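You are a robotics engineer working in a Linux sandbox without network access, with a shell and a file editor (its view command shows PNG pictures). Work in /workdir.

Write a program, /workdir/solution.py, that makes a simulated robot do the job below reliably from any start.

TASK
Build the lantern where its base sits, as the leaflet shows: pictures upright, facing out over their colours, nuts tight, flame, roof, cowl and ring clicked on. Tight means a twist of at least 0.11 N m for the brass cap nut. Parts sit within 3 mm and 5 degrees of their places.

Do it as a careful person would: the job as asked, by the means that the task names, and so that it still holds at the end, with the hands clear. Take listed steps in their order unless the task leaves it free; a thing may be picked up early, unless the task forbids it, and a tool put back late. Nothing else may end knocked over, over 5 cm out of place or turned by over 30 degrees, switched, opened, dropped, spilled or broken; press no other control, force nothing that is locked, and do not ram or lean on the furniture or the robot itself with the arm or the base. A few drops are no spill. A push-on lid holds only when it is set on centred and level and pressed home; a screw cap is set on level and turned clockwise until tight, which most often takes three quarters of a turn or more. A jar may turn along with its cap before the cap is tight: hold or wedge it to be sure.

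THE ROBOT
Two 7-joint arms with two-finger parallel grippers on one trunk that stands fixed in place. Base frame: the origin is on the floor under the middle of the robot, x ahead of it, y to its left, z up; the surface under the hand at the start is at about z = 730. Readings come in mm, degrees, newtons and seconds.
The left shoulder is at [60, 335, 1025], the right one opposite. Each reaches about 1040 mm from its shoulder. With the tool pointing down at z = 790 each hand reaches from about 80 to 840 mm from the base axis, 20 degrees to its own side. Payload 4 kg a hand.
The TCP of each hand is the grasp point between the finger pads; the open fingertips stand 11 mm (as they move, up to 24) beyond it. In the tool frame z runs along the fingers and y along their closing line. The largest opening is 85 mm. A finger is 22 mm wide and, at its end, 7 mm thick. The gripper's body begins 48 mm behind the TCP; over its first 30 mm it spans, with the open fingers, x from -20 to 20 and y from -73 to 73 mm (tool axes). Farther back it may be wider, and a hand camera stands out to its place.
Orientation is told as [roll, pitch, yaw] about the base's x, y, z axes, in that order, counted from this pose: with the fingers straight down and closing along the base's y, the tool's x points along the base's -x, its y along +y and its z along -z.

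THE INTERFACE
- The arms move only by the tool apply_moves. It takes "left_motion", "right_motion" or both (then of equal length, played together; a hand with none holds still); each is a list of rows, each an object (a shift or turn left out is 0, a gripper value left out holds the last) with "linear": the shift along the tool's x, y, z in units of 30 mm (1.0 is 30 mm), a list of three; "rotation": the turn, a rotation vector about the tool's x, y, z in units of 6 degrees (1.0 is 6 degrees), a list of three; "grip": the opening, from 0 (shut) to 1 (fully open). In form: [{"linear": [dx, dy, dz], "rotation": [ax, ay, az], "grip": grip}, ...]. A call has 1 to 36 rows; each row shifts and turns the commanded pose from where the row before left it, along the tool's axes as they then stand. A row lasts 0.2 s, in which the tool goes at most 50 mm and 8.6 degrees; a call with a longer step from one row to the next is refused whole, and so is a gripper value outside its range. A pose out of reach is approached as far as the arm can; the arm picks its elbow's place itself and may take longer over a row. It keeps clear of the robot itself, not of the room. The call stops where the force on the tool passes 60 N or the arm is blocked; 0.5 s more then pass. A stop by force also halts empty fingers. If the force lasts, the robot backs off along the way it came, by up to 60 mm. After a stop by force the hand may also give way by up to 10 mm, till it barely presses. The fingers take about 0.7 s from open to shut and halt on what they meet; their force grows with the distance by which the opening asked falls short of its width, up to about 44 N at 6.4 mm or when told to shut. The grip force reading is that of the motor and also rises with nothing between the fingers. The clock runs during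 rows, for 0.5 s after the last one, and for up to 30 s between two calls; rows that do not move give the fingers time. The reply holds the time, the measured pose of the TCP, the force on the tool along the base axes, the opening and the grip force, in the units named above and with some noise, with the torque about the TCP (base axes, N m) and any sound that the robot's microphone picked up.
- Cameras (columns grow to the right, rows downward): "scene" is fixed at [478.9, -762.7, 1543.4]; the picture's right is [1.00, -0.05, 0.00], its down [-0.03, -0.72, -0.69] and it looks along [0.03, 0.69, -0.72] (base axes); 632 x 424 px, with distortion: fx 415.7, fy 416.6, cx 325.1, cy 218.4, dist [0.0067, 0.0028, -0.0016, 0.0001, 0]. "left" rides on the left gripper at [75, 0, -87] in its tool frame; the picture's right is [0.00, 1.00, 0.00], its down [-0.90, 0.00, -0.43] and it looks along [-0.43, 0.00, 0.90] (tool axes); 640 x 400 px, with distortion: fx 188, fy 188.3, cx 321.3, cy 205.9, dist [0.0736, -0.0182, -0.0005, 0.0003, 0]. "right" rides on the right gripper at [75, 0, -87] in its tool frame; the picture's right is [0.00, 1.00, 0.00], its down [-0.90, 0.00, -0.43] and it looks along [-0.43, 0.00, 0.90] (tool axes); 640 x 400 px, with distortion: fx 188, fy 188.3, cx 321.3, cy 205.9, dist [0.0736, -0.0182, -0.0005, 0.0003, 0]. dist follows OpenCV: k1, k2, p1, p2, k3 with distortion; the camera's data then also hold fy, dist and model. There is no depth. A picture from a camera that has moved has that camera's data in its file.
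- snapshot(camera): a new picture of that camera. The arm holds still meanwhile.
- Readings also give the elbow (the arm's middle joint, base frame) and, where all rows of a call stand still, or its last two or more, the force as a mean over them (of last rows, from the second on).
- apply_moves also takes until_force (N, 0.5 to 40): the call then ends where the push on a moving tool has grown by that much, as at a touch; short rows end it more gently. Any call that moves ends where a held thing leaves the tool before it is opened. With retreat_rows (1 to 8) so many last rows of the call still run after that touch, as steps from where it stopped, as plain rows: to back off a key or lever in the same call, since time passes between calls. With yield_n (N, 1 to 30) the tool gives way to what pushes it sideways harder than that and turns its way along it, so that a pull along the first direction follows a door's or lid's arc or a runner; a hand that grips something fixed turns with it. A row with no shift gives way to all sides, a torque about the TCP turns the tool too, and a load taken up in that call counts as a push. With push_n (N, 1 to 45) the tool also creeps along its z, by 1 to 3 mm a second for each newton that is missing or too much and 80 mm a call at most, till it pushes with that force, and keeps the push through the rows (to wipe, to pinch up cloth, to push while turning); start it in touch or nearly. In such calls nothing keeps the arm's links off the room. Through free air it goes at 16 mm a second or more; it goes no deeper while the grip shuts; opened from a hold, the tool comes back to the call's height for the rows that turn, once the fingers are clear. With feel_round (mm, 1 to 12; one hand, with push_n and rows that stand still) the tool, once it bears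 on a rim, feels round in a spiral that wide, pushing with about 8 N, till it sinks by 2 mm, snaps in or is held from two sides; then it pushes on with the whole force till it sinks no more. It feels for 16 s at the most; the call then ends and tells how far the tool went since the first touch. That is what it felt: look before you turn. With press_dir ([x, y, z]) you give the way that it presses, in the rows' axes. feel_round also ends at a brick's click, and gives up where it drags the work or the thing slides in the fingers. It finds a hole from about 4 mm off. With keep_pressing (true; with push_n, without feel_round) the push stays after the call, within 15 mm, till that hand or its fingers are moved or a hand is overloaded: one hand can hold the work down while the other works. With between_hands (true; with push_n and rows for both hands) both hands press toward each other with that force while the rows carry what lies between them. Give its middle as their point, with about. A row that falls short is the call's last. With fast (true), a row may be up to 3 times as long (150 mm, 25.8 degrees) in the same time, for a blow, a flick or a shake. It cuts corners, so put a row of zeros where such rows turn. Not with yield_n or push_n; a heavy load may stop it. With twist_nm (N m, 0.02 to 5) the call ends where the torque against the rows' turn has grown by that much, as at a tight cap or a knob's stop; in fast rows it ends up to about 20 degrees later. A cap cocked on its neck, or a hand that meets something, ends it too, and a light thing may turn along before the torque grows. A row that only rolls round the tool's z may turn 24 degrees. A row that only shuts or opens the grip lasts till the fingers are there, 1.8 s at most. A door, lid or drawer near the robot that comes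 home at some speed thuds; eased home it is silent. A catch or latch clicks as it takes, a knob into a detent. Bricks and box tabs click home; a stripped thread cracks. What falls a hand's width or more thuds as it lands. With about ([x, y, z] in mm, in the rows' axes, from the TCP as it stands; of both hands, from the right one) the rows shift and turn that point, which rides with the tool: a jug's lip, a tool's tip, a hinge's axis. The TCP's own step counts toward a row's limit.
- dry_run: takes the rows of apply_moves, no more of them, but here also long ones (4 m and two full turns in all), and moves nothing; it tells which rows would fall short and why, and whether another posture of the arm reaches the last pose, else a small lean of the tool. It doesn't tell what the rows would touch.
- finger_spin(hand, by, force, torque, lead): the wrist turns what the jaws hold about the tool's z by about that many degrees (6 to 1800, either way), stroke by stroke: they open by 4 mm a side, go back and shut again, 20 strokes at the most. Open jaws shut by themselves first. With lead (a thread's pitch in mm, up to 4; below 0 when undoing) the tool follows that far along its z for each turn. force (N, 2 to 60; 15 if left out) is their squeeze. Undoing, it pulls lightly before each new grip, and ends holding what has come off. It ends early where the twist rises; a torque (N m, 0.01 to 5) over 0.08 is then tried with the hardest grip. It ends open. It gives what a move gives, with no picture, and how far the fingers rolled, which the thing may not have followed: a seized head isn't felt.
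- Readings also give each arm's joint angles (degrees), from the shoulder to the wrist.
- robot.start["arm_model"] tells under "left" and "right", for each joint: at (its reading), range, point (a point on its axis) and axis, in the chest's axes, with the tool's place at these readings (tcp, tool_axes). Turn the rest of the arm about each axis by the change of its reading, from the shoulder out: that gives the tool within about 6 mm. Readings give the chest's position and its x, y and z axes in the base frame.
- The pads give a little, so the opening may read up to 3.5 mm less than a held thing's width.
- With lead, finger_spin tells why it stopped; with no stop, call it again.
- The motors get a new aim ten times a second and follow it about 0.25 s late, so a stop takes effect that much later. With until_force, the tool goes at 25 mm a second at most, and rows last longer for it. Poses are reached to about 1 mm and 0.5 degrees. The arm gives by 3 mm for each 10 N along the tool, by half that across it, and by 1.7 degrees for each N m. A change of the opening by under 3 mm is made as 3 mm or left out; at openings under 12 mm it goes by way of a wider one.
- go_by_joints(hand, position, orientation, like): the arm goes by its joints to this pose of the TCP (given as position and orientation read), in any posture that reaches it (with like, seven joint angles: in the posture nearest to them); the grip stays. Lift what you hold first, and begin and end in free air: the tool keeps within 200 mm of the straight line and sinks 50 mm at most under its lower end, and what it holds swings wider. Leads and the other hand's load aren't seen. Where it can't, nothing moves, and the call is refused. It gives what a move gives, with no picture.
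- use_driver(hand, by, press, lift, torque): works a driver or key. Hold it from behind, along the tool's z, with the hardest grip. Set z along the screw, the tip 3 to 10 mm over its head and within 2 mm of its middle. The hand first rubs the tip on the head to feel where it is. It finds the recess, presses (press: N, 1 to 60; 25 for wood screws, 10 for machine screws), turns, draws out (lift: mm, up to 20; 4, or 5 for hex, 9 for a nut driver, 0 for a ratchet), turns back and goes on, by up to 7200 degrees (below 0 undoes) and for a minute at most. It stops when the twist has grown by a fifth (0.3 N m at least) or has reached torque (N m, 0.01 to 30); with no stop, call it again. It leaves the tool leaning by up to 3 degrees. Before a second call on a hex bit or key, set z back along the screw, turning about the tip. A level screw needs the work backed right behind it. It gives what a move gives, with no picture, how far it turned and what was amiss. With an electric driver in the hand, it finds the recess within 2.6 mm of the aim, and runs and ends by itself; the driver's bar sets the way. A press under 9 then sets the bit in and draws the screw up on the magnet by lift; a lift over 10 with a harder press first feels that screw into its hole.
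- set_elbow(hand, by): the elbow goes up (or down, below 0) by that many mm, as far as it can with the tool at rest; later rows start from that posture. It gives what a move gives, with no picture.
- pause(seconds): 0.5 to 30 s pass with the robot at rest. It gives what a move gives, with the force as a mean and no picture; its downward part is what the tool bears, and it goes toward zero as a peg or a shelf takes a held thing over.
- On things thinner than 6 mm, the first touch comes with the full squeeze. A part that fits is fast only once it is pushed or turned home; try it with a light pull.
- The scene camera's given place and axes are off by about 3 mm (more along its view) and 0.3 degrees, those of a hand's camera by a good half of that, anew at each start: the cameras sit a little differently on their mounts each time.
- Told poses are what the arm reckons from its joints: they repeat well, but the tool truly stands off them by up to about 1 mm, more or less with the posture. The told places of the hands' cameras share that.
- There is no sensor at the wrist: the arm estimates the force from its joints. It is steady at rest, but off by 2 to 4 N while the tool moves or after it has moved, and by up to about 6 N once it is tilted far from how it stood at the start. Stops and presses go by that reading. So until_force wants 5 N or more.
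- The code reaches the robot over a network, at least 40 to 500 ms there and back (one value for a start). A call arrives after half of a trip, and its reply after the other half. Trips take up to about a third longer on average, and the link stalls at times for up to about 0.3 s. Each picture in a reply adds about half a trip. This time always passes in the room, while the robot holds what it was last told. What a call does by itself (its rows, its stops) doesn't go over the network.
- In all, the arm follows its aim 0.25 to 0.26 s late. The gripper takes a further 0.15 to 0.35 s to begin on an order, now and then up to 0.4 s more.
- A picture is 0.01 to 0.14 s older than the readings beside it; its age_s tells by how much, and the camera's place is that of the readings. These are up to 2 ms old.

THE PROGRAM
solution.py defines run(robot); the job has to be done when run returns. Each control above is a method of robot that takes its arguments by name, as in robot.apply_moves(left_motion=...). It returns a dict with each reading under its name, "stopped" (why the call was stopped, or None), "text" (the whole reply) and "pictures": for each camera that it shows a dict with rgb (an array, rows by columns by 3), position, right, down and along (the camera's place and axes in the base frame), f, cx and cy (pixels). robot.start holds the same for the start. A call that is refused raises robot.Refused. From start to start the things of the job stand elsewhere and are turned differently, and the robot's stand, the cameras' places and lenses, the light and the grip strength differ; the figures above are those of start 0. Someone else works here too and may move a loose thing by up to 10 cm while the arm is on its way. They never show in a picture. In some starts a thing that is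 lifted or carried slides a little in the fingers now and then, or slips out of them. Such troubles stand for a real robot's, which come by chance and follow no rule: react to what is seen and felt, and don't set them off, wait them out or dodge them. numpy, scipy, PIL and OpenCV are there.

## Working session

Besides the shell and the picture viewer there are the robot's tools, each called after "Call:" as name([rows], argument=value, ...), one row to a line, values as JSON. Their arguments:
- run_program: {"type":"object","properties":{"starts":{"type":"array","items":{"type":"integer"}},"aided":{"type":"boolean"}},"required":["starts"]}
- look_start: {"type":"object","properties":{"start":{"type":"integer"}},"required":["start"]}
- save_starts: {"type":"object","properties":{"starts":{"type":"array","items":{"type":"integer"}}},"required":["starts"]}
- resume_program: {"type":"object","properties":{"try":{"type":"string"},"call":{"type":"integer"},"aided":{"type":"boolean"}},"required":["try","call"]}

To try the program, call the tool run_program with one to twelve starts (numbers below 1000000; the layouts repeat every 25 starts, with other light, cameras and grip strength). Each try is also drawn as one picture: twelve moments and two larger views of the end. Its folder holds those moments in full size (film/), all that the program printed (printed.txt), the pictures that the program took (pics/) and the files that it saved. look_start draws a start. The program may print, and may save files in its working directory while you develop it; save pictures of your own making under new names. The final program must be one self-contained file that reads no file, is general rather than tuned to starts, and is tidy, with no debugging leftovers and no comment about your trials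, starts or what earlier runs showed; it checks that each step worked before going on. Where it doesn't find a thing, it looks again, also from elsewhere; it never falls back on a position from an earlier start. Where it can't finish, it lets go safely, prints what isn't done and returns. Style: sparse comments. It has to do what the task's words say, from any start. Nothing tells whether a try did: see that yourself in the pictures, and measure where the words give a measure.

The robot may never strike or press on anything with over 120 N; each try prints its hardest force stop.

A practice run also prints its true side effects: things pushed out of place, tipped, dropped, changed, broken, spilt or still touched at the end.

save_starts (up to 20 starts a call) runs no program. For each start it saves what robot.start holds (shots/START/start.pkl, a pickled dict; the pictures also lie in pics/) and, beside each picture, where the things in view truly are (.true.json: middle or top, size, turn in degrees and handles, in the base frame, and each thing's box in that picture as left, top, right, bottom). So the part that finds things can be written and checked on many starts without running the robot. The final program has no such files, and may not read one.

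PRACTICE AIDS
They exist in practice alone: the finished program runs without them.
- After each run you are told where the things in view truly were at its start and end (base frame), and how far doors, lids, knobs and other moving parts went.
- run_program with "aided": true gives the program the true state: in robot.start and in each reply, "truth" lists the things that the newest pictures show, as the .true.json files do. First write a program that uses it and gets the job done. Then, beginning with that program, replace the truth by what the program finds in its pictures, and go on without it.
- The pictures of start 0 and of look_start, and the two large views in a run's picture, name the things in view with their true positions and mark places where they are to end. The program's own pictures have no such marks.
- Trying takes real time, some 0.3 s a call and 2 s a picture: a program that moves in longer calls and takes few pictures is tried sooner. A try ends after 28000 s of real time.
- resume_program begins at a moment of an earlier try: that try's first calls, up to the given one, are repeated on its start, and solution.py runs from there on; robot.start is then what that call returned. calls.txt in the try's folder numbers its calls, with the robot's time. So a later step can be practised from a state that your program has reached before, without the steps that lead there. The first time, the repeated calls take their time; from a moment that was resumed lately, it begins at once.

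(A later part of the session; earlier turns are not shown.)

```bash
cd /workdir && cat src/d_view.py src/e_find.py
```

```text
# ---------------------------------------------------------------- pictures

class View:
    """A picture and the place of its camera; a hand's calibration applies to all its pictures."""

    def __init__(self, picture, arm=None):
        self.rgb, self.arm = picture['rgb'].astype(np.float32), arm
        self.focal = np.array([picture['f'], picture.get('fy', picture['f'])])
        self.middle = np.array([picture['cx'], picture['cy']])
        self.distortion = picture.get('dist', np.zeros(5))
        self.told = shift(picture['position'])
        self.told[:3, :3] = np.transpose([picture['right'], picture['down'], picture['along']])
        self.offset = np.zeros(3)
        self.free = np.ones(self.rgb.shape[:2], np.float32)
        if arm:
            self.on_tool = inverse(arm.pose) @ shift(arm.bias) @ self.told
            self.free -= self.silhouette([Thing(finger_shape(round(arm.gap)), arm.pose)], 3)

    @property
    def pose(self):
        return shift(self.arm.bias + self.offset) @ self.told @ self.arm.mount if self.arm else self.told

    @property
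    def eye(self):
        return self.pose[:3, 3]

    def tint(self):
        """Logarithms of red over green, of green over blue and of green."""
        red, green, blue = cv2.split(np.log(cv2.GaussianBlur(self.rgb, (0, 0), 0.7) + 4))
        return np.dstack([red - green, green - blue, green])

    def project(self, points, pose=None):
        points = local(self.pose if pose is None else pose, points)
        x, y = np.moveaxis(points[..., :2] / np.maximum(points[..., 2:], 1.0), -1, 0)
        k1, k2, p1, p2, k3 = self.distortion
        r = np.minimum(x * x + y * y, 3.6)
        scale = 1 + r * (k1 + r * (k2 + r * k3)) + 2 * (p1 * np.clip(y, -2, 2) + p2 * np.clip(x, -2, 2))
        return np.stack([x * scale + p2 * r, y * scale + p1 * r], -1) * self.focal + self.middle

    def scale(self, point):
        """Pixels to a millimetre at a point."""
        return self.focal[0] / max(local(self.pose, point)[2], 30)

    def shows(self, points):
        return sample(self.free, self.project(points)) > 0.99

    def silhouette(self, things, grow):
        hulls = [self.project(carry(thing.pose, hull)) for thing in things for hull in thing.shape.hulls]
        return cv2.dilate(fill(hulls, self.rgb.shape[:2]), np.ones((2 * grow + 1,) * 2, np.uint8))


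def sample(image, pixels, method=cv2.INTER_LINEAR):
    grid = np.clip(pixels, -9, 9999).astype(np.float32).reshape(len(pixels), -1, 2)
    return cv2.remap(image, grid, None, method).reshape(pixels.shape[:-1] + image.shape[2:])


def fill(hulls, size):
    mask = np.zeros(size, np.float32)
    for hull in hulls:
        corners = np.round(np.clip(hull, -9999, 9999) * 8).astype(np.int32)
        cv2.fillConvexPoly(mask, cv2.convexHull(corners), 1.0, shift=3)
    return mask


def plane(low, high, step, height):
    """Grid of points on a level plane, with x along its rows."""
    x, y = np.meshgrid(*(np.arange(a, b + step / 2, step) for a, b in zip(low, high)))
    return np.stack([x, y, np.full(x.shape, float(height))], -1)


# ---------------------------------------------------------------- fitting edges

def steps(profiles):
    return norm(ndimage.gaussian_filter1d(profiles, 1.5, axis=1, order=1), axis=2) * 2


def ridges(profiles):
    return -ndimage.gaussian_filter1d(profiles.min(2), 2, axis=1, order=2) * 4


def search(view, pixels, tangents, reach, response):
    """Offset across each edge point to the likeliest edge within reach, and that edge's strength."""
    normals = tangents[:, ::-1] * (-1, 1)
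    offsets = np.arange(-np.ceil(reach) - 3, np.ceil(reach) + 3.1, 0.5)
    across = pixels[:, None] + offsets[:, None] * normals[:, None]
    strength = response(sum(sample(view.rgb, across + k * tangents[:, None], cv2.INTER_CUBIC) for k in (-1, 0, 1)) / 3)
    left, here, right = strength[:, :-2], strength[:, 1:-1], strength[:, 2:]
    found = offsets[1:-1] + 0.25 * (left - right) / np.minimum(left - 2 * here + right, -1e-6)
    peaks = np.where((here >= left) & (here > right) & (here > 2.5) & (np.abs(found) <= reach), here, 0)
    best = np.arange(len(pixels)), np.argmax(np.sqrt(peaks) / (1 + (found / reach) ** 2), axis=1)
    return normals, np.where(peaks[best] > 0, found[best], 0), peaks[best]


def solve_edges(tracks, spread, reaches, trust):
    """Parameters that lay the tracked edges on those pictured, and how well the pictures bear them out.

    A track holds a view, points, tangents, a response, the pixels to a millimetre
    and a function from the parameters and points to pixels.
    """
    values, prior = np.zeros(len(spread)), np.diag(np.square(1 / np.asarray(spread, float)))
    support = [0.0]
    for reach in reaches:
        hessian, gradient, support = prior.copy(), -prior @ values, []
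        for view, points, tangents, response, scale, project in tracks:
            pixels, span = project(values, points), max(1.5, reach * scale)
            along = unit(project(values, points + 0.1 * tangents) - pixels)
            normals, misses, strengths = search(view, pixels, along, span, response)
            slopes = np.transpose([np.sum((project(values + step, points) - pixels) * normals, 1) / 0.01
                                   for step in 0.01 * np.eye(len(values))])
            clear = strengths / (strengths + 4)
            weights = clear / (1 + (3.5 * misses / span) ** 2) * trust / max(len(points), 40)
            hessian += slopes.T @ (slopes * weights[:, None])
            gradient += slopes.T @ (misses * weights)
            support += list(clear / (1 + (misses / max(0.6, 0.4 * scale)) ** 2))
        values += np.linalg.solve(hessian, gradient)
    return values, np.sum(support) / (len(support) + 10)


def unscreened(view, points, screens):
    shown = view.shows(points)
    for screen in screens:
        shown[shown] = ~screen.hides(view.eye, points[shown], 0.3)
    return shown


def visible_edges(view, shape, pose, others=()):
    eye = local(pose, view.eye)
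    points, tangents = shape.contour(eye)
    shown = unscreened(view, carry(pose, points), others) & (shape.distance(points) > -0.2)
    shown[shown] = ~shape.hides(eye, points[shown], -0.15)
    return points[shown], tangents[shown]


def fit(shape, pose, views, spread, reach=3.0, frame=None, others=()):
    """Refines a pose by the shape's edges; `spread` is its doubt along and about the axes of `frame`."""
    frame = shift(carry(pose, shape.centre)) if frame is None else frame
    start = inverse(frame) @ pose

    def moved(values):
        return frame @ nudge(values) @ start

    tracks = []
    for view in views:
        points, tangents = visible_edges(view, shape, pose, others)
        if len(points) > 5:
            tracks.append((view, points, tangents, steps, view.scale(carry(pose, points.mean(0))),
                           lambda values, points, view=view: view.project(carry(moved(values), points))))
    values, support = solve_edges(tracks, spread, np.geomspace(reach, 0.8, 7), 100)
    return moved(values), support


def colouring(kind, pose, views, others):
    """How far the pixels that the part would cover at this pose have its colour."""
    points = carry(pose, kind.coloured.points[::1 + len(kind.coloured.points) // 150])
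    tints = [sample(view.tint, view.project(points))[unscreened(view, points, others)] - view.arm.grey for view in views]
    return np.sum(np.minimum(likeness(kind.colour, np.vstack(tints)), 1)) / (sum(map(len, tints)) + 1)


def fit_held(kind, pose, views, pads, others):
    """Pose of a held part: where it was taken, unless the views show that it has slid between the pads."""
    def rated(guess, spread):
        fitted, support = fit(kind, guess, views, spread, 4, pads, others)
        return fitted, support + 0.3 * colouring(kind, fitted, views, others), support

    best, score, support = rated(pose, (1, 0.3, 0.3, 0.2, 0.4, 0.3))
    bar = score + 0.1
    for _ in range(3):
        tilts = [(0, y, 0) for y in (0, -4, 4, -8, 8)] + [(x, y, 0) for x in (-3, 3) for y in (-4, 0, 4) if support < 0.4]
        guesses = [shift(-drop * Z) @ pads @ turn(tilt) @ inverse(pads) @ best for drop in (-5, 0, 4, 9, 14) for tilt in tilts]
        pose, score, support = max((rated(guess, (2, 0.3, 3, 0.4, 3, 0.4)) for guess in guesses), key=lambda result: result[1])
        if score < bar:
            break
        best, bar = pose, score + 0.02
    return best


def calibrate(views, site):
    """Mount error of a hand's camera and the base's pose as that hand finds it."""
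    on_tool = np.mean([view.on_tool for view in views], 0)

    def placed(values):
        return shift(values[6:9]) @ site @ turn(values[9] * Z)

    tracks = []
    for view in views:
        tracks.append((view, *PAD_EDGES, steps, 1.2,
                       lambda values, points, view=view: view.project(points, on_tool @ nudge(values[:6]))))
        for (points, tangents), response in (BASE_BORDERS, ridges), (BASE_EDGES, steps):
            shown = view.shows(carry(site, points))
            if shown.any():
                tracks.append((view, points[shown], tangents[shown], response, view.scale(site[:3, 3]),
                               lambda values, points, view=view:
                               view.project(carry(placed(values), points), view.told @ nudge(values[:6]))))
    spread, reaches = [2, 2, 3, 0.2, 0.2, 0.2, 9, 9, 9, 5], [7, 6, 6, 5, 5, 4, 3, 2, 1, 1, 1]
    values, support = solve_edges(tracks, spread, reaches, 100)
    return nudge(values[:6]), placed(values), support


# ---------------------------------------------------------------- finding things

PAPER_TINT = (0, 0.07, 0)


def ramp(values, low, high):
    return np.clip((values - low) / (high - low), 0, 1)


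def likeness(colour, tint):
    """How much each pixel looks like a colour, from its tint against the board's grey."""
    red, yellow, light = np.moveaxis(tint, -1, 0)
    return {'brass': lambda: ramp(yellow, 0.3, 0.6) * ramp(yellow - 1.3 * red, 0, 0.15),
            'copper': lambda: ramp(red, 0.3, 0.45) * ramp(yellow, 0.1, 0.3) * ramp(1.5 * red - yellow, 0, 0.15),
            'cream': lambda: (2 * ramp(yellow + 0.3 * red + 0.15 * np.clip(light, -0.5, 0.2), 0, 0.2)
                              * ramp(-yellow, -0.55, -0.35)),
            'wood': lambda: ramp(yellow, 0.15, 0.3) * ramp(red, 0.1, 0.2),
            'teal': lambda: ramp(-red, 0.15, 0.4) * ramp(-np.abs(yellow), -0.35, -0.2),
            'blue': lambda: ramp(-yellow, 0.1, 0.35) * ramp(-red, -0.3, -0.1),
            'magenta': lambda: ramp(red, 0.2, 0.5) * ramp(-yellow, 0, 0.25),
            'green': lambda: ramp(-red, 0.05, 0.25) * ramp(yellow, 0.15, 0.35),
            'orange': lambda: ramp(red, 0.15, 0.35) * ramp(yellow, 0.45, 0.7)}[colour]().astype(np.float32)


def correlate(image, template):
    return cv2.matchTemplate(image, template, cv2.TM_CCORR)


def peak(scores):
    return np.unravel_index(np.argmax(scores), scores.shape)


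def find_base(views, height):
    """Rough pose of the base from the four coloured marks round its teal top, or None."""
    step, best = 3.0, (0.4, None)
    grid = plane((300, -650), (1000, 650), step, height)
    around = plane((-84, -84), (84, 84), step, 0)
    for view in views:
        tint, seen = sample(view.tint, view.project(grid)), view.shows(grid)
        if seen.sum() < 2000:
            continue
        tint -= np.median(tint[seen], 0)
        layers = [likeness(colour, tint) * seen for colour in MARKS + ('teal',)]
        for yaw in range(0, 360, 3):
            areas = [(np.abs(local(turn(yaw * Z) @ quarter, around) - 66 * X) < (5, 30, 1)).all(2) for quarter in QUARTERS]
            areas.append(norm(around, axis=2) < 56)
            scores = sum(correlate(layer, np.float32(area / area.sum())) for layer, area in zip(layers, areas)) / 5
            scores *= 1 if view.arm else 0.7
            if scores.max() > best[0]:
                best = scores.max(), shift(grid[peak(scores)] + (84, 84, 0)) @ turn(yaw * Z)
    return best[1]


class Patch:
    """A view laid flat on a level grid, without the pixels that known things explain."""

    def __init__(self, view, grid, known):
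        self.view, self.grid, self.step = view, grid, grid[0, 1, 0] - grid[0, 0, 0]
        pixels = view.project(grid)
        self.tint = sample(view.tint, pixels) - np.float32(view.arm.grey)
        self.valid = np.float32(sample(view.free * (1 - view.silhouette(known, 1)), pixels) > 0.99)
        along_y, along_x = np.gradient(cv2.GaussianBlur(self.tint, (0, 0), 0.8) * np.float32((2, 2.5, 1)), axis=(0, 1))
        xx, xy, yy = (np.sum(a * b, 2) for a, b in [(along_x, along_x), (along_x, along_y), (along_y, along_y)])
        power = xx + yy
        self.grain = np.dstack([xx - yy, 2 * xy]) * (self.valid / (cv2.dilate(power, None) + 0.0006))[..., None]

    def flatten(self, points):
        eye, origin = self.view.eye, self.grid[0, 0]
        flat = eye + (points - eye) * (origin[2] - eye[2]) / np.minimum(points[:, 2:] - eye[2], -1)
        return (flat - origin)[:, :2] / self.step

    def contrast(self, colour, inside, band):
        """For each shift: the colour inside an outline less that round it, and the share of it in sight."""
        layer = likeness(colour, self.tint) * self.valid
        shares = [correlate(self.valid, area / (area.sum() + 1)) for area in (inside, band)]
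        means = [correlate(layer, area / (area.sum() + 1)) / (share + 0.02) for area, share in zip((inside, band), shares)]
        share = np.maximum(shares[0] * shares[1], 0)
        return np.tanh(means[0] - means[1]) * share, share

    def match(self, kind, pose, play):
        """How well the part at this pose explains the patch, for each shift by up to `play` cells."""
        size = np.subtract(self.valid.shape, 2 * play)
        whole, inside = (fill([self.flatten(carry(pose, hull)) - play for hull in shape.hulls], size)
                         for shape in (kind, kind.coloured))
        contrast, share = self.contrast(kind.colour, inside, cv2.dilate(whole, None, iterations=3) - whole)
        points, tangents = visible_edges(self.view, kind, pose)
        cells = self.flatten(carry(pose, points))
        x, y = unit(self.flatten(carry(pose, points + tangents)) - cells).T
        columns, rows = np.clip(np.round(cells - play), 0, size[::-1] - 1).astype(int).T
        template = np.zeros((*size, 2), np.float32)
        template[rows, columns] = np.c_[y * y - x * x, -2 * x * y]
        edges = correlate(self.grain, template) / (norm(template, axis=2).sum() + 15)
        return contrast + 2 * edges * np.sqrt(share), share


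def disc(radius, size):
    return np.float32(norm(plane((-size, -size), (size, size), 1, 0), axis=2) <= radius)


def pooled(results):
    scores, shares = np.sum(results, 0)
    return scores / (shares + 0.25)


class Scene:
    """What is known to stand where."""

    def __init__(self, site):
        self.site = site
        self.jig = [Thing(shape, site) for shape in JIG]
        self.parts = leaflet(site)
        self.depth = BOARD_HIGH[0] + 30

    def known(self, without=None, near=None, within=0):
        things = self.jig + [part for part in self.parts if part is not without and part.pose is not None]
        return [t for t in things if near is None or norm(t.centre - near) < within + t.shape.radius]

    def floor(self, points, grow=0):
        (x, y, _), height = np.moveaxis(local(self.site, points), -1, 0), TABLE
        for top in FLOORS:
            over = (abs(x - top.centre[0]) < top.half[0] + grow) & (abs(y - top.centre[1]) < top.half[1] + grow)
            height = np.where(over, top.centre[2] + top.half[2], height)
        return self.site[2, 3] + height

    def laid(self, kind, attitude, spot, floor=None):
        """Pose of a part with its middle over the spot, lowered till it touches."""
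        pose = shift(spot) @ attitude @ shift(-kind.coloured.centre)
        points = carry(pose, kind.points)
        return shift(np.max((self.floor(points) if floor is None else floor) - points[:, 2]) * Z) @ pose

    def sightings(self, kind, views, count):
        """Spots where the views agree on a blob of the part's colour and size."""
        step, found = 3.0, []
        low, high = self.site[:2, 3] + (-290, -620), self.site[:2, 3] + (260, 500)
        radius = kind.foot / step
        size = int(radius) + 7
        inside, band = disc(0.8 * radius, size), disc(size, size) - disc(1.2 * radius + 1, size)
        for height in TABLE, BOARD:
            grid = plane(low, high, step, self.site[2, 3] + height + min(kind.foot, 12))
            scores = pooled([Patch(view, grid, self.known()).contrast(kind.colour, inside, band) for view in views])
            tops = (scores == cv2.dilate(scores, np.ones((7, 7)))) & (scores > 0.12)
            found += zip(scores[tops], grid[size:-size, size:-size][tops])
        spots = []
        for _, spot in sorted(found, key=lambda sighting: -sighting[0]):
            if all(norm((spot - other)[:2]) > 15 for other in spots):
                spots.append(spot)
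        return spots[:count]

    def recognise(self, part, views, spot, thorough=False):
        """Best score and pose for the part lying about at the spot; if thorough, it may lean on something."""
        kind, step = part.shape, 0.8 if part.shape is NUT else 1.3
        floors, play = set(self.floor(circle(kind.radius + 3, spot)[0])), int(max(20, kind.radius - kind.foot) / step)
        stances = list(itertools.product(kind.tilts, floors)) + [(tilt, None) for tilt in range(22, 170, 22) if thorough]
        if norm((spot - part.seat[:3, 3])[:2]) < 10:
            stances.append((0, part.seat[2, 3]))
        half = step * (play + int(1.7 * kind.radius / step) + 6)
        known = self.known(part, spot, 250)
        patches = [Patch(view, plane(spot[:2] - half, spot[:2] + half, step, spot[2]), known) for view in views]
        guesses = []
        for tilt, floor in stances:
            tried = []
            for yaw in range(0, 360 if tilt % 180 else 360 // kind.folds, 24 if not floor else 15 if kind.radius < 30 else 8):
                pose = self.laid(kind, turn(yaw * Z) @ turn(tilt * X), spot, floor)
                scores = pooled([patch.match(kind, pose, play) for patch in patches])
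                row, column = np.subtract(peak(scores), play)
                tried.append((scores.max(), bool(floor), shift(step * column, step * row, 0) @ pose))
            guesses += [b for a, b, c in zip(tried[-1:] + tried, tried, tried[1:] + tried) if b[0] >= max(a[0], c[0])]
        results = []
        for _, resting, pose in sorted(guesses, key=lambda guess: -guess[0] - 0.15 * guess[1])[:10 if thorough else 4]:
            for steady in {resting, len(floors) == 1 and not thorough}:
                spread = (3, 3, 0.4, 0.7, 0.7, 10) if steady else (3, 3, 3, 10, 10, 10)
                refined = pose
                for reach in (3, 1.5) if steady else (4, 3, 1.5):
                    refined, support = fit(kind, refined, views, spread, reach, others=known)
                score = pooled([patch.match(kind, refined, 1) for patch in patches]).max()
                overturned = refined[2, 2] < -0.7 and kind in (CUP, BODY)
                corners = carry(refined, kind.corners)
                buried = np.max(self.floor(corners, -2) - corners[:, 2]) > 4 and apart(refined, part.seat)[0] > 8
                results.append((score / 4 + support / 2 + 0.03 * steady - 0.15 * (overturned or buried), refined))
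        return max(results, key=lambda result: result[0])

    def clearest(self, views, spot, count):
        probes, known = circle(14, spot, 9)[0], self.known(None, spot, 250)

        def worth(view):
            unhidden = view.shows(probes) & (sample(view.silhouette(known, 0), view.project(probes)) < 0.5)
            return np.mean(unhidden) ** 2 / norm(view.eye - spot)
        return sorted(views, key=worth)[-count:]

    def discover(self, parts, views):
        """Gives the parts, all of one kind and unplaced, the likeliest poses that the views offer."""
        kind, results = parts[0].shape, []

        def free(spot, poses):
            return all(norm((carry(pose, kind.centre) - spot)[:2]) > kind.radius + 3 for pose in poses)

        for spot in self.sightings(kind, views, len(parts) + 7):
            certain = [pose for score, pose in results if score > 0.6]
            if len(certain) < len(parts) and free(spot, certain):
                results.append(self.recognise(parts[0], self.clearest(views, spot, 3), spot))
        chosen = []
        for score, pose in sorted(results, key=lambda result: -result[0]):
            if score > 0.42 and free(carry(pose, kind.centre), chosen):
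                chosen.append(pose)
        for part, pose in zip(parts, chosen):
            part.pose = pose
            self.depth = max(self.depth, local(self.site, part.centre)[0] + kind.radius + 20)

    def sort_panels(self, views):
        """Tells by their colours which panel stands in which rack and which way it faces, and whether that is plain."""
        panels = [part for part in self.parts if part.mark]
        screens = [Thing(PANEL, rack) for rack in RACKS]
        face = carry(turn(90 * X), plane((-42, 24), (42, 112), 4, -1.8).reshape(-1, 3))
        evidence = {}
        for (index, rack), flip in itertools.product(enumerate(RACKS), QUARTERS[::2]):
            points, tints = carry(self.site @ rack @ flip, face), [np.zeros((200, 3))]
            for view in views:
                eye, flat = local(self.site, view.eye), local(self.site, points)
                if unit(local(rack @ flip, eye) - PANEL.centre)[1] > 0.2:
                    shown = view.shows(points) & ~np.any([screen.hides(eye, flat, -0.1) for screen in screens], 0)
                    tints.append(sample(view.tint, view.project(points))[shown] - view.arm.grey - PAPER_TINT)
            for panel in panels:
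                amount = likeness(panel.mark, np.vstack(tints)).mean()
                if amount >= evidence.get((panel, index), (0,))[0]:
                    evidence[panel, index] = amount, self.site @ rack @ flip
        order = max(itertools.permutations(range(4)), key=lambda order: sum(evidence[k][0] for k in zip(panels, order)))
        for panel, index in zip(panels, order):
            amount, panel.pose = evidence[panel, index]
            panel.certain = amount > 0.012
        return all(panel.certain for panel in panels)

    def anchor(self, view, mates, screens):
        """Takes the arm's small error out of a view, by the base, its rods and the mates."""
        screens = [thing for thing in screens if thing.shape is not BASE]
        edges = []
        for (points, tangents), response in (BASE_BORDERS, ridges), (BASE_EDGES, steps):
            shown = unscreened(view, carry(self.site, points), screens)
            edges.append((self.site, points[shown], tangents[shown], response))
        for thing in mates + [thing for thing in self.jig if thing.shape in RODS]:
            others = [screen for screen in screens if screen is not thing]
            edges.append((thing.pose, *visible_edges(view, thing.shape, thing.pose, others), steps))
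        tracks = [(view, carry(pose, points), tangents @ pose[:3, :3].T, response, view.scale(carry(pose, points.mean(0))),
                   lambda values, points: view.project(points - values))
                  for pose, points, tangents, response in edges if len(points) > 5]
        view.offset = solve_edges(tracks, [0.6] * 3, [2.5, 2, 1.5, 1, 1], 60)[0]
```

```bash
cd /workdir && cat src/f_arm.py src/g_plan.py
```

```text
# ---------------------------------------------------------------- an arm

UPPER_ARM, FOREARM, WRIST = 420.8, 314.4, 309.5


class Mishap(Exception):
    """A step went wrong in a way that another try may mend."""


class Slipped(Mishap):
    """The held part has left the fingers."""


class NoWay(Mishap):
    """Things stand in every path to a pose."""


class Lost(Exception):
    """The job cannot be finished."""


def tool_pose(position, yaw, lean=0):
    """Fingers down with the camera looking along `yaw`; a positive lean brings the camera on top."""
    return shift(position) @ turn(yaw * Z) @ turn(lean * Y) @ DOWN


def raised(pose, height):
    return shift(height * Z) @ pose


def withdrawn(tool, distance):
    """The tool pose moved up as steeply as the plane of its pads allows."""
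    return shift(distance * unit(Z - tool[2, 1] * tool[:3, 1])) @ tool


def straight(a, b, step):
    """Poses from a, left out, to b."""
    count = max(1, int(np.ceil(np.divide(apart(a, b), (step, 8.4)).max())))
    move, spin = b[:3, 3] - a[:3, 3], rotation_vector(inverse(a) @ b)
    return [shift(move * k / count) @ a @ turn(spin * k / count) for k in range(1, count + 1)]


def rows_through(poses):
    return [{'linear': list(local(a, b[:3, 3]) / 30), 'rotation': list(rotation_vector(inverse(a) @ b) / 6)}
            for a, b in zip(poses, poses[1:])]


class Arm:
    def __init__(self, robot, side):
        self.robot, self.side, self.reply = robot, side, robot.start
        in_chest = self.reply['arm_model'][side]['point'][1]
        self.shoulder = np.dot(in_chest, self.reply['chest axes']) + self.reply['chest position']
        self.sign = np.sign(in_chest[1])
        self.bias, self.mount, self.grey = np.zeros(3), np.eye(4), np.zeros(3)
        self.aim = self.pose
        self.part = self.hold = self.width = None
        self.sounds = ''

    @property
    def pose(self):
        pose = shift(self.reply[self.side + '_position'] + self.bias)
        pose[:3, :3] = Rotation.from_euler('xyz', self.reply[self.side + '_orientation'], degrees=True).as_matrix()
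        return pose @ DOWN

    @property
    def gap(self):
        return float(np.clip(self.reply[self.side + '_finger_gap'], 0, FULL_GAP))

    @property
    def force(self):
        return np.array(self.reply[self.side + '_contact_force'])

    @property
    def hand(self):
        return Thing(hand_shape(round(self.gap)), self.pose)

    @property
    def rest(self):
        return tool_pose(self.shoulder + (390, 190 * self.sign, -25), 180)

    @property
    def tangled(self):
        """Whether the shoulder or the wrist has flipped out of the posture that all plans count on."""
        joints = self.reply[self.side + '_joint angles']
        return joints[1] < 0 or abs(joints[2]) > 110 or abs(joints[4]) > 100

    def wrist(self, pose):
        return pose[..., :3, 3] - WRIST * pose[..., :3, 2]

    def elbow(self, pose):
        way = self.wrist(pose) - self.shoulder
        stretch = norm(way, axis=-1, keepdims=True)
        along, share = way / stretch, np.minimum((UPPER_ARM ** 2 - FOREARM ** 2 + stretch ** 2) / (2 * stretch), UPPER_ARM)
        return self.shoulder + share * along + np.sqrt(UPPER_ARM ** 2 - share ** 2) * unit(Z - along * along[..., 2:])

    def bones(self, pose):
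        joints = [self.shoulder, self.elbow(pose), self.wrist(pose), carry(pose, -160 * Z)]
        return join(outline(joints, 40))[0]

    def posture(self, pose):
        """Stretch of the arm, bend of the wrist and roll of the hand, with the elbow up."""
        wrist = self.wrist(pose)
        forearm = unit(wrist - self.elbow(pose))
        x, y, z = np.einsum('...i,...ij->j...', forearm, pose[..., :3, :3])
        downward = np.sign(forearm[..., 2] * z - pose[..., 2, 2])
        return norm(wrist - self.shoulder, axis=-1), np.degrees(np.arccos(z)), bearing(downward * np.array([x, y]))

    def strain(self, pose):
        """Small in mid-range, 1 at the limit of the arm's joints."""
        stretch, bend, roll = self.posture(pose)
        return np.abs([(stretch - 515) / 216, (bend - 66) / 45, roll / 156]).max(0) ** 8

    def eased(self, pose):
        """The pose, leaning towards the shoulder as far as it must to be in reach."""
        for _ in range(25):
            stretch, bend, _ = self.posture(pose)
            if stretch < 731 and bend < 112:
                break
            pose = pose @ turn(2 * unit(swing(Z, local(pose, 2 * pose[:3, 3] - self.shoulder))))
        return pose

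    def aloft(self, pose):
        """The pose, moved to a height where the arm may change its posture."""
        return self.eased(raised(pose, max(self.shoulder[2] + 45 - pose[2, 3], 0)))

    def sweep(self, a, b):
        """Poses from a, left out, to b, rolling the way that the wrist can."""
        ends = []
        for pose in a, b:
            lean = swing(-Z, pose[:3, 2])
            yaw = bearing(-(turn(-lean) @ pose)[:3, 0])
            expected = self.posture(pose)[2] + bearing(self.wrist(pose) - self.shoulder) + 180
            ends.append(np.r_[pose[:3, 3], lean, expected + (yaw - expected + 180) % 360 - 180])
        change = ends[1] - ends[0]
        count = int(max(norm(change[:3]) / 34, (norm(change[3:6]) + abs(change[6])) / 8.3)) + 1
        return [self.eased(shift(v[:3]) @ turn(v[3:6]) @ turn(v[6] * Z) @ DOWN)
                for v in np.linspace(*ends, count + 1)[1:]]

    def call(self, control, **arguments):
        try:
            self.reply = getattr(self.robot, control)(**arguments)
        except self.robot.Refused as refusal:
            raise Mishap(f'the robot refused a move: {refusal}')
        stopped = self.reply['stopped'] or ''
        self.sounds += ''.join(row for row in self.reply['text'].splitlines() if row.startswith('heard'))
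        if stopped or control != 'apply_moves':
            self.aim = self.pose
        if self.part:
            self.part.pose = self.pose @ self.hold
            if 'left the tool' in stopped or self.gap < 0.5 * self.width:
                part, self.part, self.aim = self.part, None, self.pose
                raise Slipped(f'the {part.name} slipped out')
        return stopped

    def send(self, rows, **options):
        return self.call('apply_moves', **{self.side + '_motion': rows}, **options)

    def manages(self, poses):
        rows = rows_through([self.aim] + poses[:-1:1 + len(poses) // 35] + poses[-1:])
        return 'fall short' not in self.robot.dry_run(**{self.side + '_motion': rows})['text']

    def follow(self, poses, gap=None, step=36.0, slack=18, **options):
        """Moves through the poses, setting the gap after the first; tells whether one of the options stopped it."""
        legs = [straight(a, b, step) for a, b in zip([self.aim] + poses, poses)]
        path = sum(legs, [])
        rows = rows_through([self.aim] + path)
        if gap is not None:
            rows[len(legs[0])]['grip'] = min(gap / FULL_GAP, 1.0)
        for first in range(0, len(rows), 36):
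            stopped, end = self.send(rows[first:first + 36], **options), path[first:first + 36][-1]
            if stopped and options:
                return True
            if stopped or np.greater(apart(self.pose, end), (slack, 8)).any():
                self.aim = self.pose
                raise Mishap(f'the {self.side} arm was held up')
            self.aim = end
        return False

    def settle(self, pose, point=(0, 0, 20), within=0.3):
        """Corrects the hand till a point that rides with it is where this pose would have it."""
        for _ in range(4):
            if norm(carry(self.pose, point) - carry(pose, point)) < within and apart(self.pose, pose)[1] < 0.4:
                break
            self.aim = self.pose
            self.follow([pose, pose])
        self.aim = pose

    def feel(self, pose, step, force=7):
        """Goes straight to the pose unless something bears against the hand; tells whether it got there."""
        while True:
            before = self.pose
            if not self.follow([pose], step=step, until_force=force):
                return True
            if apart(before, self.pose)[0] < 1.2:
                return False
            step = min(step, 1.5) if apart(self.pose, pose)[0] < 30 else step

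    def feel_round(self):
        self.send([{}] * 2, push_n=8, press_dir=list(-self.pose[2, :3]), feel_round=3)
        self.aim = self.pose

    def bear_down(self):
        """Presses harder and harder, giving way sideways, till something snaps."""
        start, idle = self.pose, self.force
        while 'snap' not in self.sounds and self.force[2] < 50 and self.pose[2, 3] > start[2, 3] - 8:
            self.follow([shift(*0.2 * (self.force - idle)[:2], -3) @ self.aim] * 2, step=1.5, slack=70)
        self.follow([self.pose], step=8)

    def come_to_rest(self):
        for _ in range(5):
            before = self.pose
            self.send([{}])
            if apart(before, self.pose)[0] < 0.4:
                break

    def set_gap(self, gap):
        self.send([{'grip': min(gap / FULL_GAP, 1.0)}])

    def unfold(self, pose):
        """Goes to the pose by its joints, and ends with the elbow up."""
        heading, roll = bearing(self.wrist(pose) - self.shoulder), self.posture(pose)[2]
        self.call('go_by_joints', hand=self.side, position=list(pose[:3, 3] - self.bias),
                  orientation=list(Rotation.from_matrix((pose @ DOWN)[:3, :3]).as_euler('xyz', degrees=True)),
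                  like=[-heading * self.sign, 30, 0, 80, 0, 70, -roll * self.sign])

    def look(self):
        return View(self.robot.snapshot(camera=self.side)['pictures'][self.side], self)


# ---------------------------------------------------------------- planning

ROOMY = 14.0
SLIDE = 15.0
BOARD_RIM = join(outline([(x, y, BOARD) for x, y in [BOARD_LOW, (BOARD_LOW[0], BOARD_HIGH[1]), BOARD_HIGH,
                                                     (BOARD_HIGH[0], BOARD_LOW[1]), BOARD_LOW]], 5))[0]
LEAFLET_ZONE = carry(turn(-68 * Y), plane((0, -400), (320, 400), 16, 0).reshape(-1, 3)) + TABLE * Z


class Space:
    """Tells how much room a shape has among things."""

    def __init__(self, scene, things):
        self.scene, self.things = scene, things
        self.points = np.vstack([carry(thing.pose, thing.shape.points) for thing in things]
                                + [carry(scene.site, BOARD_RIM), carry(scene.site, LEAFLET_ZONE + scene.depth * X)])

    def room(self, shape, pose, over_floor=0):
        points = coordinates(pose, self.points)
        near = points[:, (np.abs(points - shape.centre[:, None]) < shape.half[:, None] + 25).all(0)].T
        corners = carry(pose, shape.corners)
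        return min(shape.distance(near).min() if len(near) else 25, 25,
                   np.min(corners[:, 2] - self.scene.floor(corners)) + over_floor)

    def passage(self, gap, poses):
        """Least room for a hand on its way out into the open; its fingertips may come close to the floor."""
        least = np.inf
        for pose in poses:
            room = self.room(hand_shape(round(gap)), pose, 5)
            least = min(least, room)
            if not 1 <= room < 25:
                break
        return least

    def route(self, arm, goal, gap):
        """A path that rises, crosses and sinks to the goal with room to spare; the gap changes while it crosses."""
        def least_room(poses, gaps, enough, sag=0):
            riders = [(hand_shape(g), np.eye(4), 0) for g in set(np.round(gaps))]
            riders += [(arm.part.shape, arm.hold, sag * min(arm.part.shape.half[2] / 30, 1))] if arm.part else []
            least = np.inf
            for a, b in zip(poses, poses[1:]):
                for pose in straight(a, b, 16):
                    least = min([least] + [self.room(shape, raised(pose @ at, -low)) for shape, at, low in riders])
                    if least < enough:
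                        return least
            return least

        start, best = arm.aim, (0.5, None)
        heights = np.array([start[2, 3], goal[2, 3]])
        for pull, extra in itertools.product((0, 120), (None, 0, 25, 50, 80, 110, 150, 190, 240)):
            lifts = (0, 0) if extra is None else heights.max() + extra - heights
            first, last = (arm.eased(raised(pose, lift)) for pose, lift in zip((start, goal), lifts))
            across = arm.sweep(first, last)
            if pull:
                middle = shift(-pull * X) @ across[len(across) // 2]
                across = arm.sweep(first, middle) + arm.sweep(middle, last)
            room = least_room([first] + across, (arm.gap, gap), best[0], SLIDE)
            if room > best[0] and least_room([start, first], [arm.gap], 0) > 0 < least_room([goal, last], [gap], 0):
                waiting = [last] * (6 - len(across)) if abs(gap - arm.gap) > 3 else []
                best = room, [first] + across + waiting + [goal, goal]
                if room >= ROOMY:
                    break
        if best[1] is None:
            raise NoWay(f'the {arm.side} hand has no clear way')
        return best[1]

    def viewpoints(self, arm, targets, through, distance, slant, unlike=(), bother=lambda pose: 0):
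        """Poses, the best first, from which the camera sees the targets at about this slant and unlike other lines."""
        middle, queue = np.mean(targets, 0), []
        for yaw, lean, inward, far in itertools.product(range(0, 360, 30), (-20, 0, 20, 40, 60, 75), (2, 22),
                                                        (1, 1.3, 1.7, 2.3)):
            pose = tool_pose(0 * Z, yaw, lean)
            sight = carry(pose @ turn(-inward * Y), Z)
            pose = shift(middle - far * distance * sight - carry(pose, CAMERA_AT)) @ pose
            if arm.strain(pose) < 1:
                cost = arm.strain(pose) + 3 * far + abs(angle(sight, -Z) - slant) / 20 + apart(arm.aim, pose)[1] / 120
                cost += bother(pose) + sum(3 * (sight @ unit(other)) ** 4 for other in unlike)
                heapq.heappush(queue, (cost, len(queue), False, pose))
        screens = [thing for thing in self.things if thing not in through]
        while queue and queue[0][0] < np.inf:
            cost, index, checked, pose = heapq.heappop(queue)
            if checked:
                yield pose
            elif self.room(hand_shape(FULL_GAP), pose) > ROOMY + 4:
                hidden = np.any([screen.hides(carry(pose, CAMERA_AT), targets, 0) for screen in screens], 0)
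                heapq.heappush(queue, (cost + 8 * hidden.mean(), index, True, pose))


@functools.lru_cache(None)
def attitude_on(pinch, stance, pitch):
    return pinch.stances[stance] @ tool_pose(np.mean(pinch.span) * Z, 0, pitch)


@functools.lru_cache(None)
def grips(kind, pinch, stance, pitch):
    """Tool poses on the part that leave the fingers free to shut, the longest line of contact first."""
    attitude = attitude_on(pinch, stance, pitch)
    across, depth, _ = plane((-21, -15), (21, 27), 1.4, 0).reshape(-1, 3).T[..., None]
    tip = fingertip(pinch.width)
    x, _, z = np.outer(attitude[2, :3], spaced(*pinch.span, 1) - np.mean(pinch.span))
    margins = np.minimum(11 - np.abs(x - across), 16 - np.abs(depth - z - 16))
    worth = np.sum(0.7 * ramp(margins, 0, 4) + 0.3 * ramp(margins, 4, 9), 1)
    order = np.argsort(-worth)[:np.sum(worth > 3)]
    across, depth, worth = across[order], depth[order], worth[order]
    x, y, z = local(attitude, kind.points).T
    beside = np.abs(np.abs(y) - pinch.width / 2 - 12.2) < 10
    fouled = ((np.abs(x[beside] - across) < 13) & (z[beside] < depth + 2)).any(1)
    fouled |= ((np.abs(x - across) < 20) & (z < depth - tip - 44)).any(1)
    poses = np.tile(attitude, (len(worth), 1, 1))
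    poses[:, :3, 3] = carry(attitude, np.c_[across, 0 * across, depth - tip])
    return poses[~fouled], worth[~fouled]


def cramp(room):
    return np.inf if room < 1 else (max(6 - room, 0) / 3) ** 2


def backed(pose, distance):
    return pose @ shift(-distance * Z)


def effort(arm, tools, lift):
    """Cost of working at tool poses and leaving them, endless where the arm cannot."""
    strain = arm.strain(np.array([tools, raised(tools, lift)])).max(0)
    lean, crossing = np.arccos(np.clip(-tools[..., 2, 2], -1, 1)), np.maximum(-arm.sign * arm.wrist(tools)[..., 1], 0)
    return np.where(strain < 1, strain + 0.9 * lean ** 2 + 3 * tools[..., 2, 1] ** 2 + crossing / 150, np.inf)


class Transfer:
    """One way to take a part and bring it to a goal."""

    def __init__(self, arm, grip, width, cost):
        self.arm, self.grip, self.width, self.cost = arm, grip, width, cost
        self.opening = self.goal = None


def possible_grips(scene, arms, part, pinch, step, clear):
    """Grips whose fingertips keep off the floor here and, as `clear` tells, off what lies under the goal."""
    tip = fingertip(pinch.width)
    tips = np.transpose([(x, side * (pinch.width / 2 + out), tip - back, 1) for x in (-11, 11) for side in (-1, 1)
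                         for out, back in [(0, 0), (12, 0), (18, 8)]])
    for stance, pitch in itertools.product(range(len(pinch.stances)), range(-180, 180, step)):
        roughs = backed(part.pose @ pinch.spins @ attitude_on(pinch, stance, pitch), 15)
        handy = (np.abs(roughs[:, 2, 1]) < 0.55) & (roughs[:, 2, 2] < -0.4)
        able = np.transpose([handy & (arm.strain(roughs) < 2) for arm in arms])
        for k in np.flatnonzero(able.any(1)):
            poses, worth = grips(part.shape, pinch, stance, pitch)
            on_part = np.swapaxes(pinch.spins[k] @ poses @ tips, 1, 2)[..., :3]
            corners, approach = carry(part.pose, on_part), roughs[k, :3, 2] @ part.pose[:3, :3]
            room = np.minimum(corners[..., 2] - scene.floor(corners, 2), clear(on_part, approach))
            for index, side in itertools.product(np.flatnonzero(room.min(1) > pinch.clearance)[:1], np.flatnonzero(able[k])):
                grip, lever = pinch.spins[k] @ poses[index], norm(pinch.stances[stance][:2, 3])
                cost = 12 / worth[index] + lever / 25 + effort(arms[side], part.pose @ grip, 25)
                cost += sum(np.less(apart(part.pose @ grip, tool), 30).all() for tool in part.tried)
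                yield Transfer(arms[side], grip, pinch.width, cost)


def plan_transfer(arms, part, goals, space, sunk=0, entry=0, step=9):
    """The easiest transfer of the part to one of the goals, lowered by `entry` to end `sunk` deep; or None."""
    upright = goals[0][2, 2] > 0.9

    def clear_at_goal(points, approach):
        if upright:
            return points[..., 2] - sunk
        up = goals[np.argmin(goals[:, 2, :3] @ approach), 2, :3]
        return points @ up - np.min(part.shape.corners @ up) - sunk

    best, goals = None, np.array(goals)
    pinches = [part.shape.pinch] if part.pose[2, 2] > 0.7 else part.shape.pinches_lying
    transfers = [way for pinch in pinches for way in possible_grips(space.scene, arms, part, pinch, step, clear_at_goal)]
    for transfer in sorted(transfers, key=lambda option: option.cost):
        arm, tool, bound = transfer.arm, part.pose @ transfer.grip, best.cost if best else 12
        if transfer.cost >= bound:
            break
        ends = goals @ transfer.grip
        level = np.flatnonzero((ends[:, 2, 2] < -0.4) & (np.abs(ends[:, 2, 1]) < np.abs(ends[:, 2, 1]).min() + 0.05))
        rolls = np.abs(arm.posture(ends[level])[2] - arm.posture(tool)[2])
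        options = sorted(zip(effort(arm, ends[level], entry + 15) + rolls / 500, level))
        if not options or transfer.cost + options[0][0] >= bound or space.passage(transfer.width + 8, [tool]) < 1:
            continue
        way = [arm.eased(withdrawn(tool, distance)) for distance in (0, 12, 28, 45)]
        way += [arm.eased(raised(way[-1], height)) for height in range(16, 130, 16)]
        cramped, transfer.opening = min((cramp(space.passage(transfer.width + spare, way)) + cost, transfer.width + spare)
                                        for spare, cost in [(18, 0), (8, 0.5)])
        transfer.cost, taking = bound, transfer.cost + cramped
        for cost, k in options:
            if taking + cost < transfer.cost:
                way = [raised(ends[k], height) for height in np.arange(0, entry + 130, 14)]
                cost += taking + cramp(space.passage(transfer.width + 10, way)) / 4
                if cost < transfer.cost:
                    transfer.cost, transfer.goal, best = cost, goals[k], transfer
    if step > 3 and not (best and best.cost < 5):
        return plan_transfer(arms, part, goals, space, sunk, entry, 3)
    return best


def free_spots(space, near):
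    """The most open places on either half of the board, away from tall things above all."""
    spots = []
    for side in -1, 1:
        grid = carry(space.scene.site, plane((BOARD_LOW[0] + 55, 0), (30, 320), 12, BOARD).reshape(-1, 3) * (1, side, 1))
        offsets = space.points[space.points[:, 2] > grid[0, 2] + 2][::6] - grid[:, None]
        gaps = norm(offsets[..., :2], axis=2)
        worth = (4 * np.minimum(gaps.min(1), 60) + np.minimum((gaps - offsets[..., 2]).min(1), 75)
                 - norm(grid - near, axis=1) / 20)
        for _ in range(2):
            index = np.argmax(worth)
            if gaps[index].min() > 38:
                spots.append((worth[index], grid[index]))
            worth[norm(grid - grid[index], axis=1) < 60] = -np.inf
    return [spot for _, spot in sorted(spots, key=lambda spot: -spot[0])]


def plan_detour(arms, part, space):
    """A transfer to an open place: upright if that is easy, or else lying crosswise, which is easy to stand up."""
    kind, spots, best = part.shape, free_spots(space, part.centre), None
    upright = [turn(yaw * Z) for yaw in range(0, 360, 30)]
    crosswise = [turn(yaw * Z) @ turn(tilt * X) @ repeat for yaw in (-25, 0, 25, 155, 180, 205)
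                 for tilt in kind.tilts[1:2] for repeat in kind.repeats]
    elsewhere = [spot for spot in spots if norm(spot - part.centre) > 45][:1 if part.detours else None]
    for attitudes, places, drop, bother in [(upright, spots, 0, 0), (upright, spots, 3.5, 1.2),
                                            (crosswise, elsewhere, 1.5, 4.5 + 2 * part.detours)]:
        if attitudes and places and not (best and best.cost < bother + 1):
            poses = [space.scene.laid(kind, attitude, places[0]) for attitude in attitudes]
            goals = [shift(place - places[0] + drop * Z) @ pose for place in places for pose in poses]
            if transfer := plan_transfer(arms, part, goals, space, -drop):
                transfer.cost += bother
                best = best if best and best.cost < transfer.cost else transfer
    return best
```

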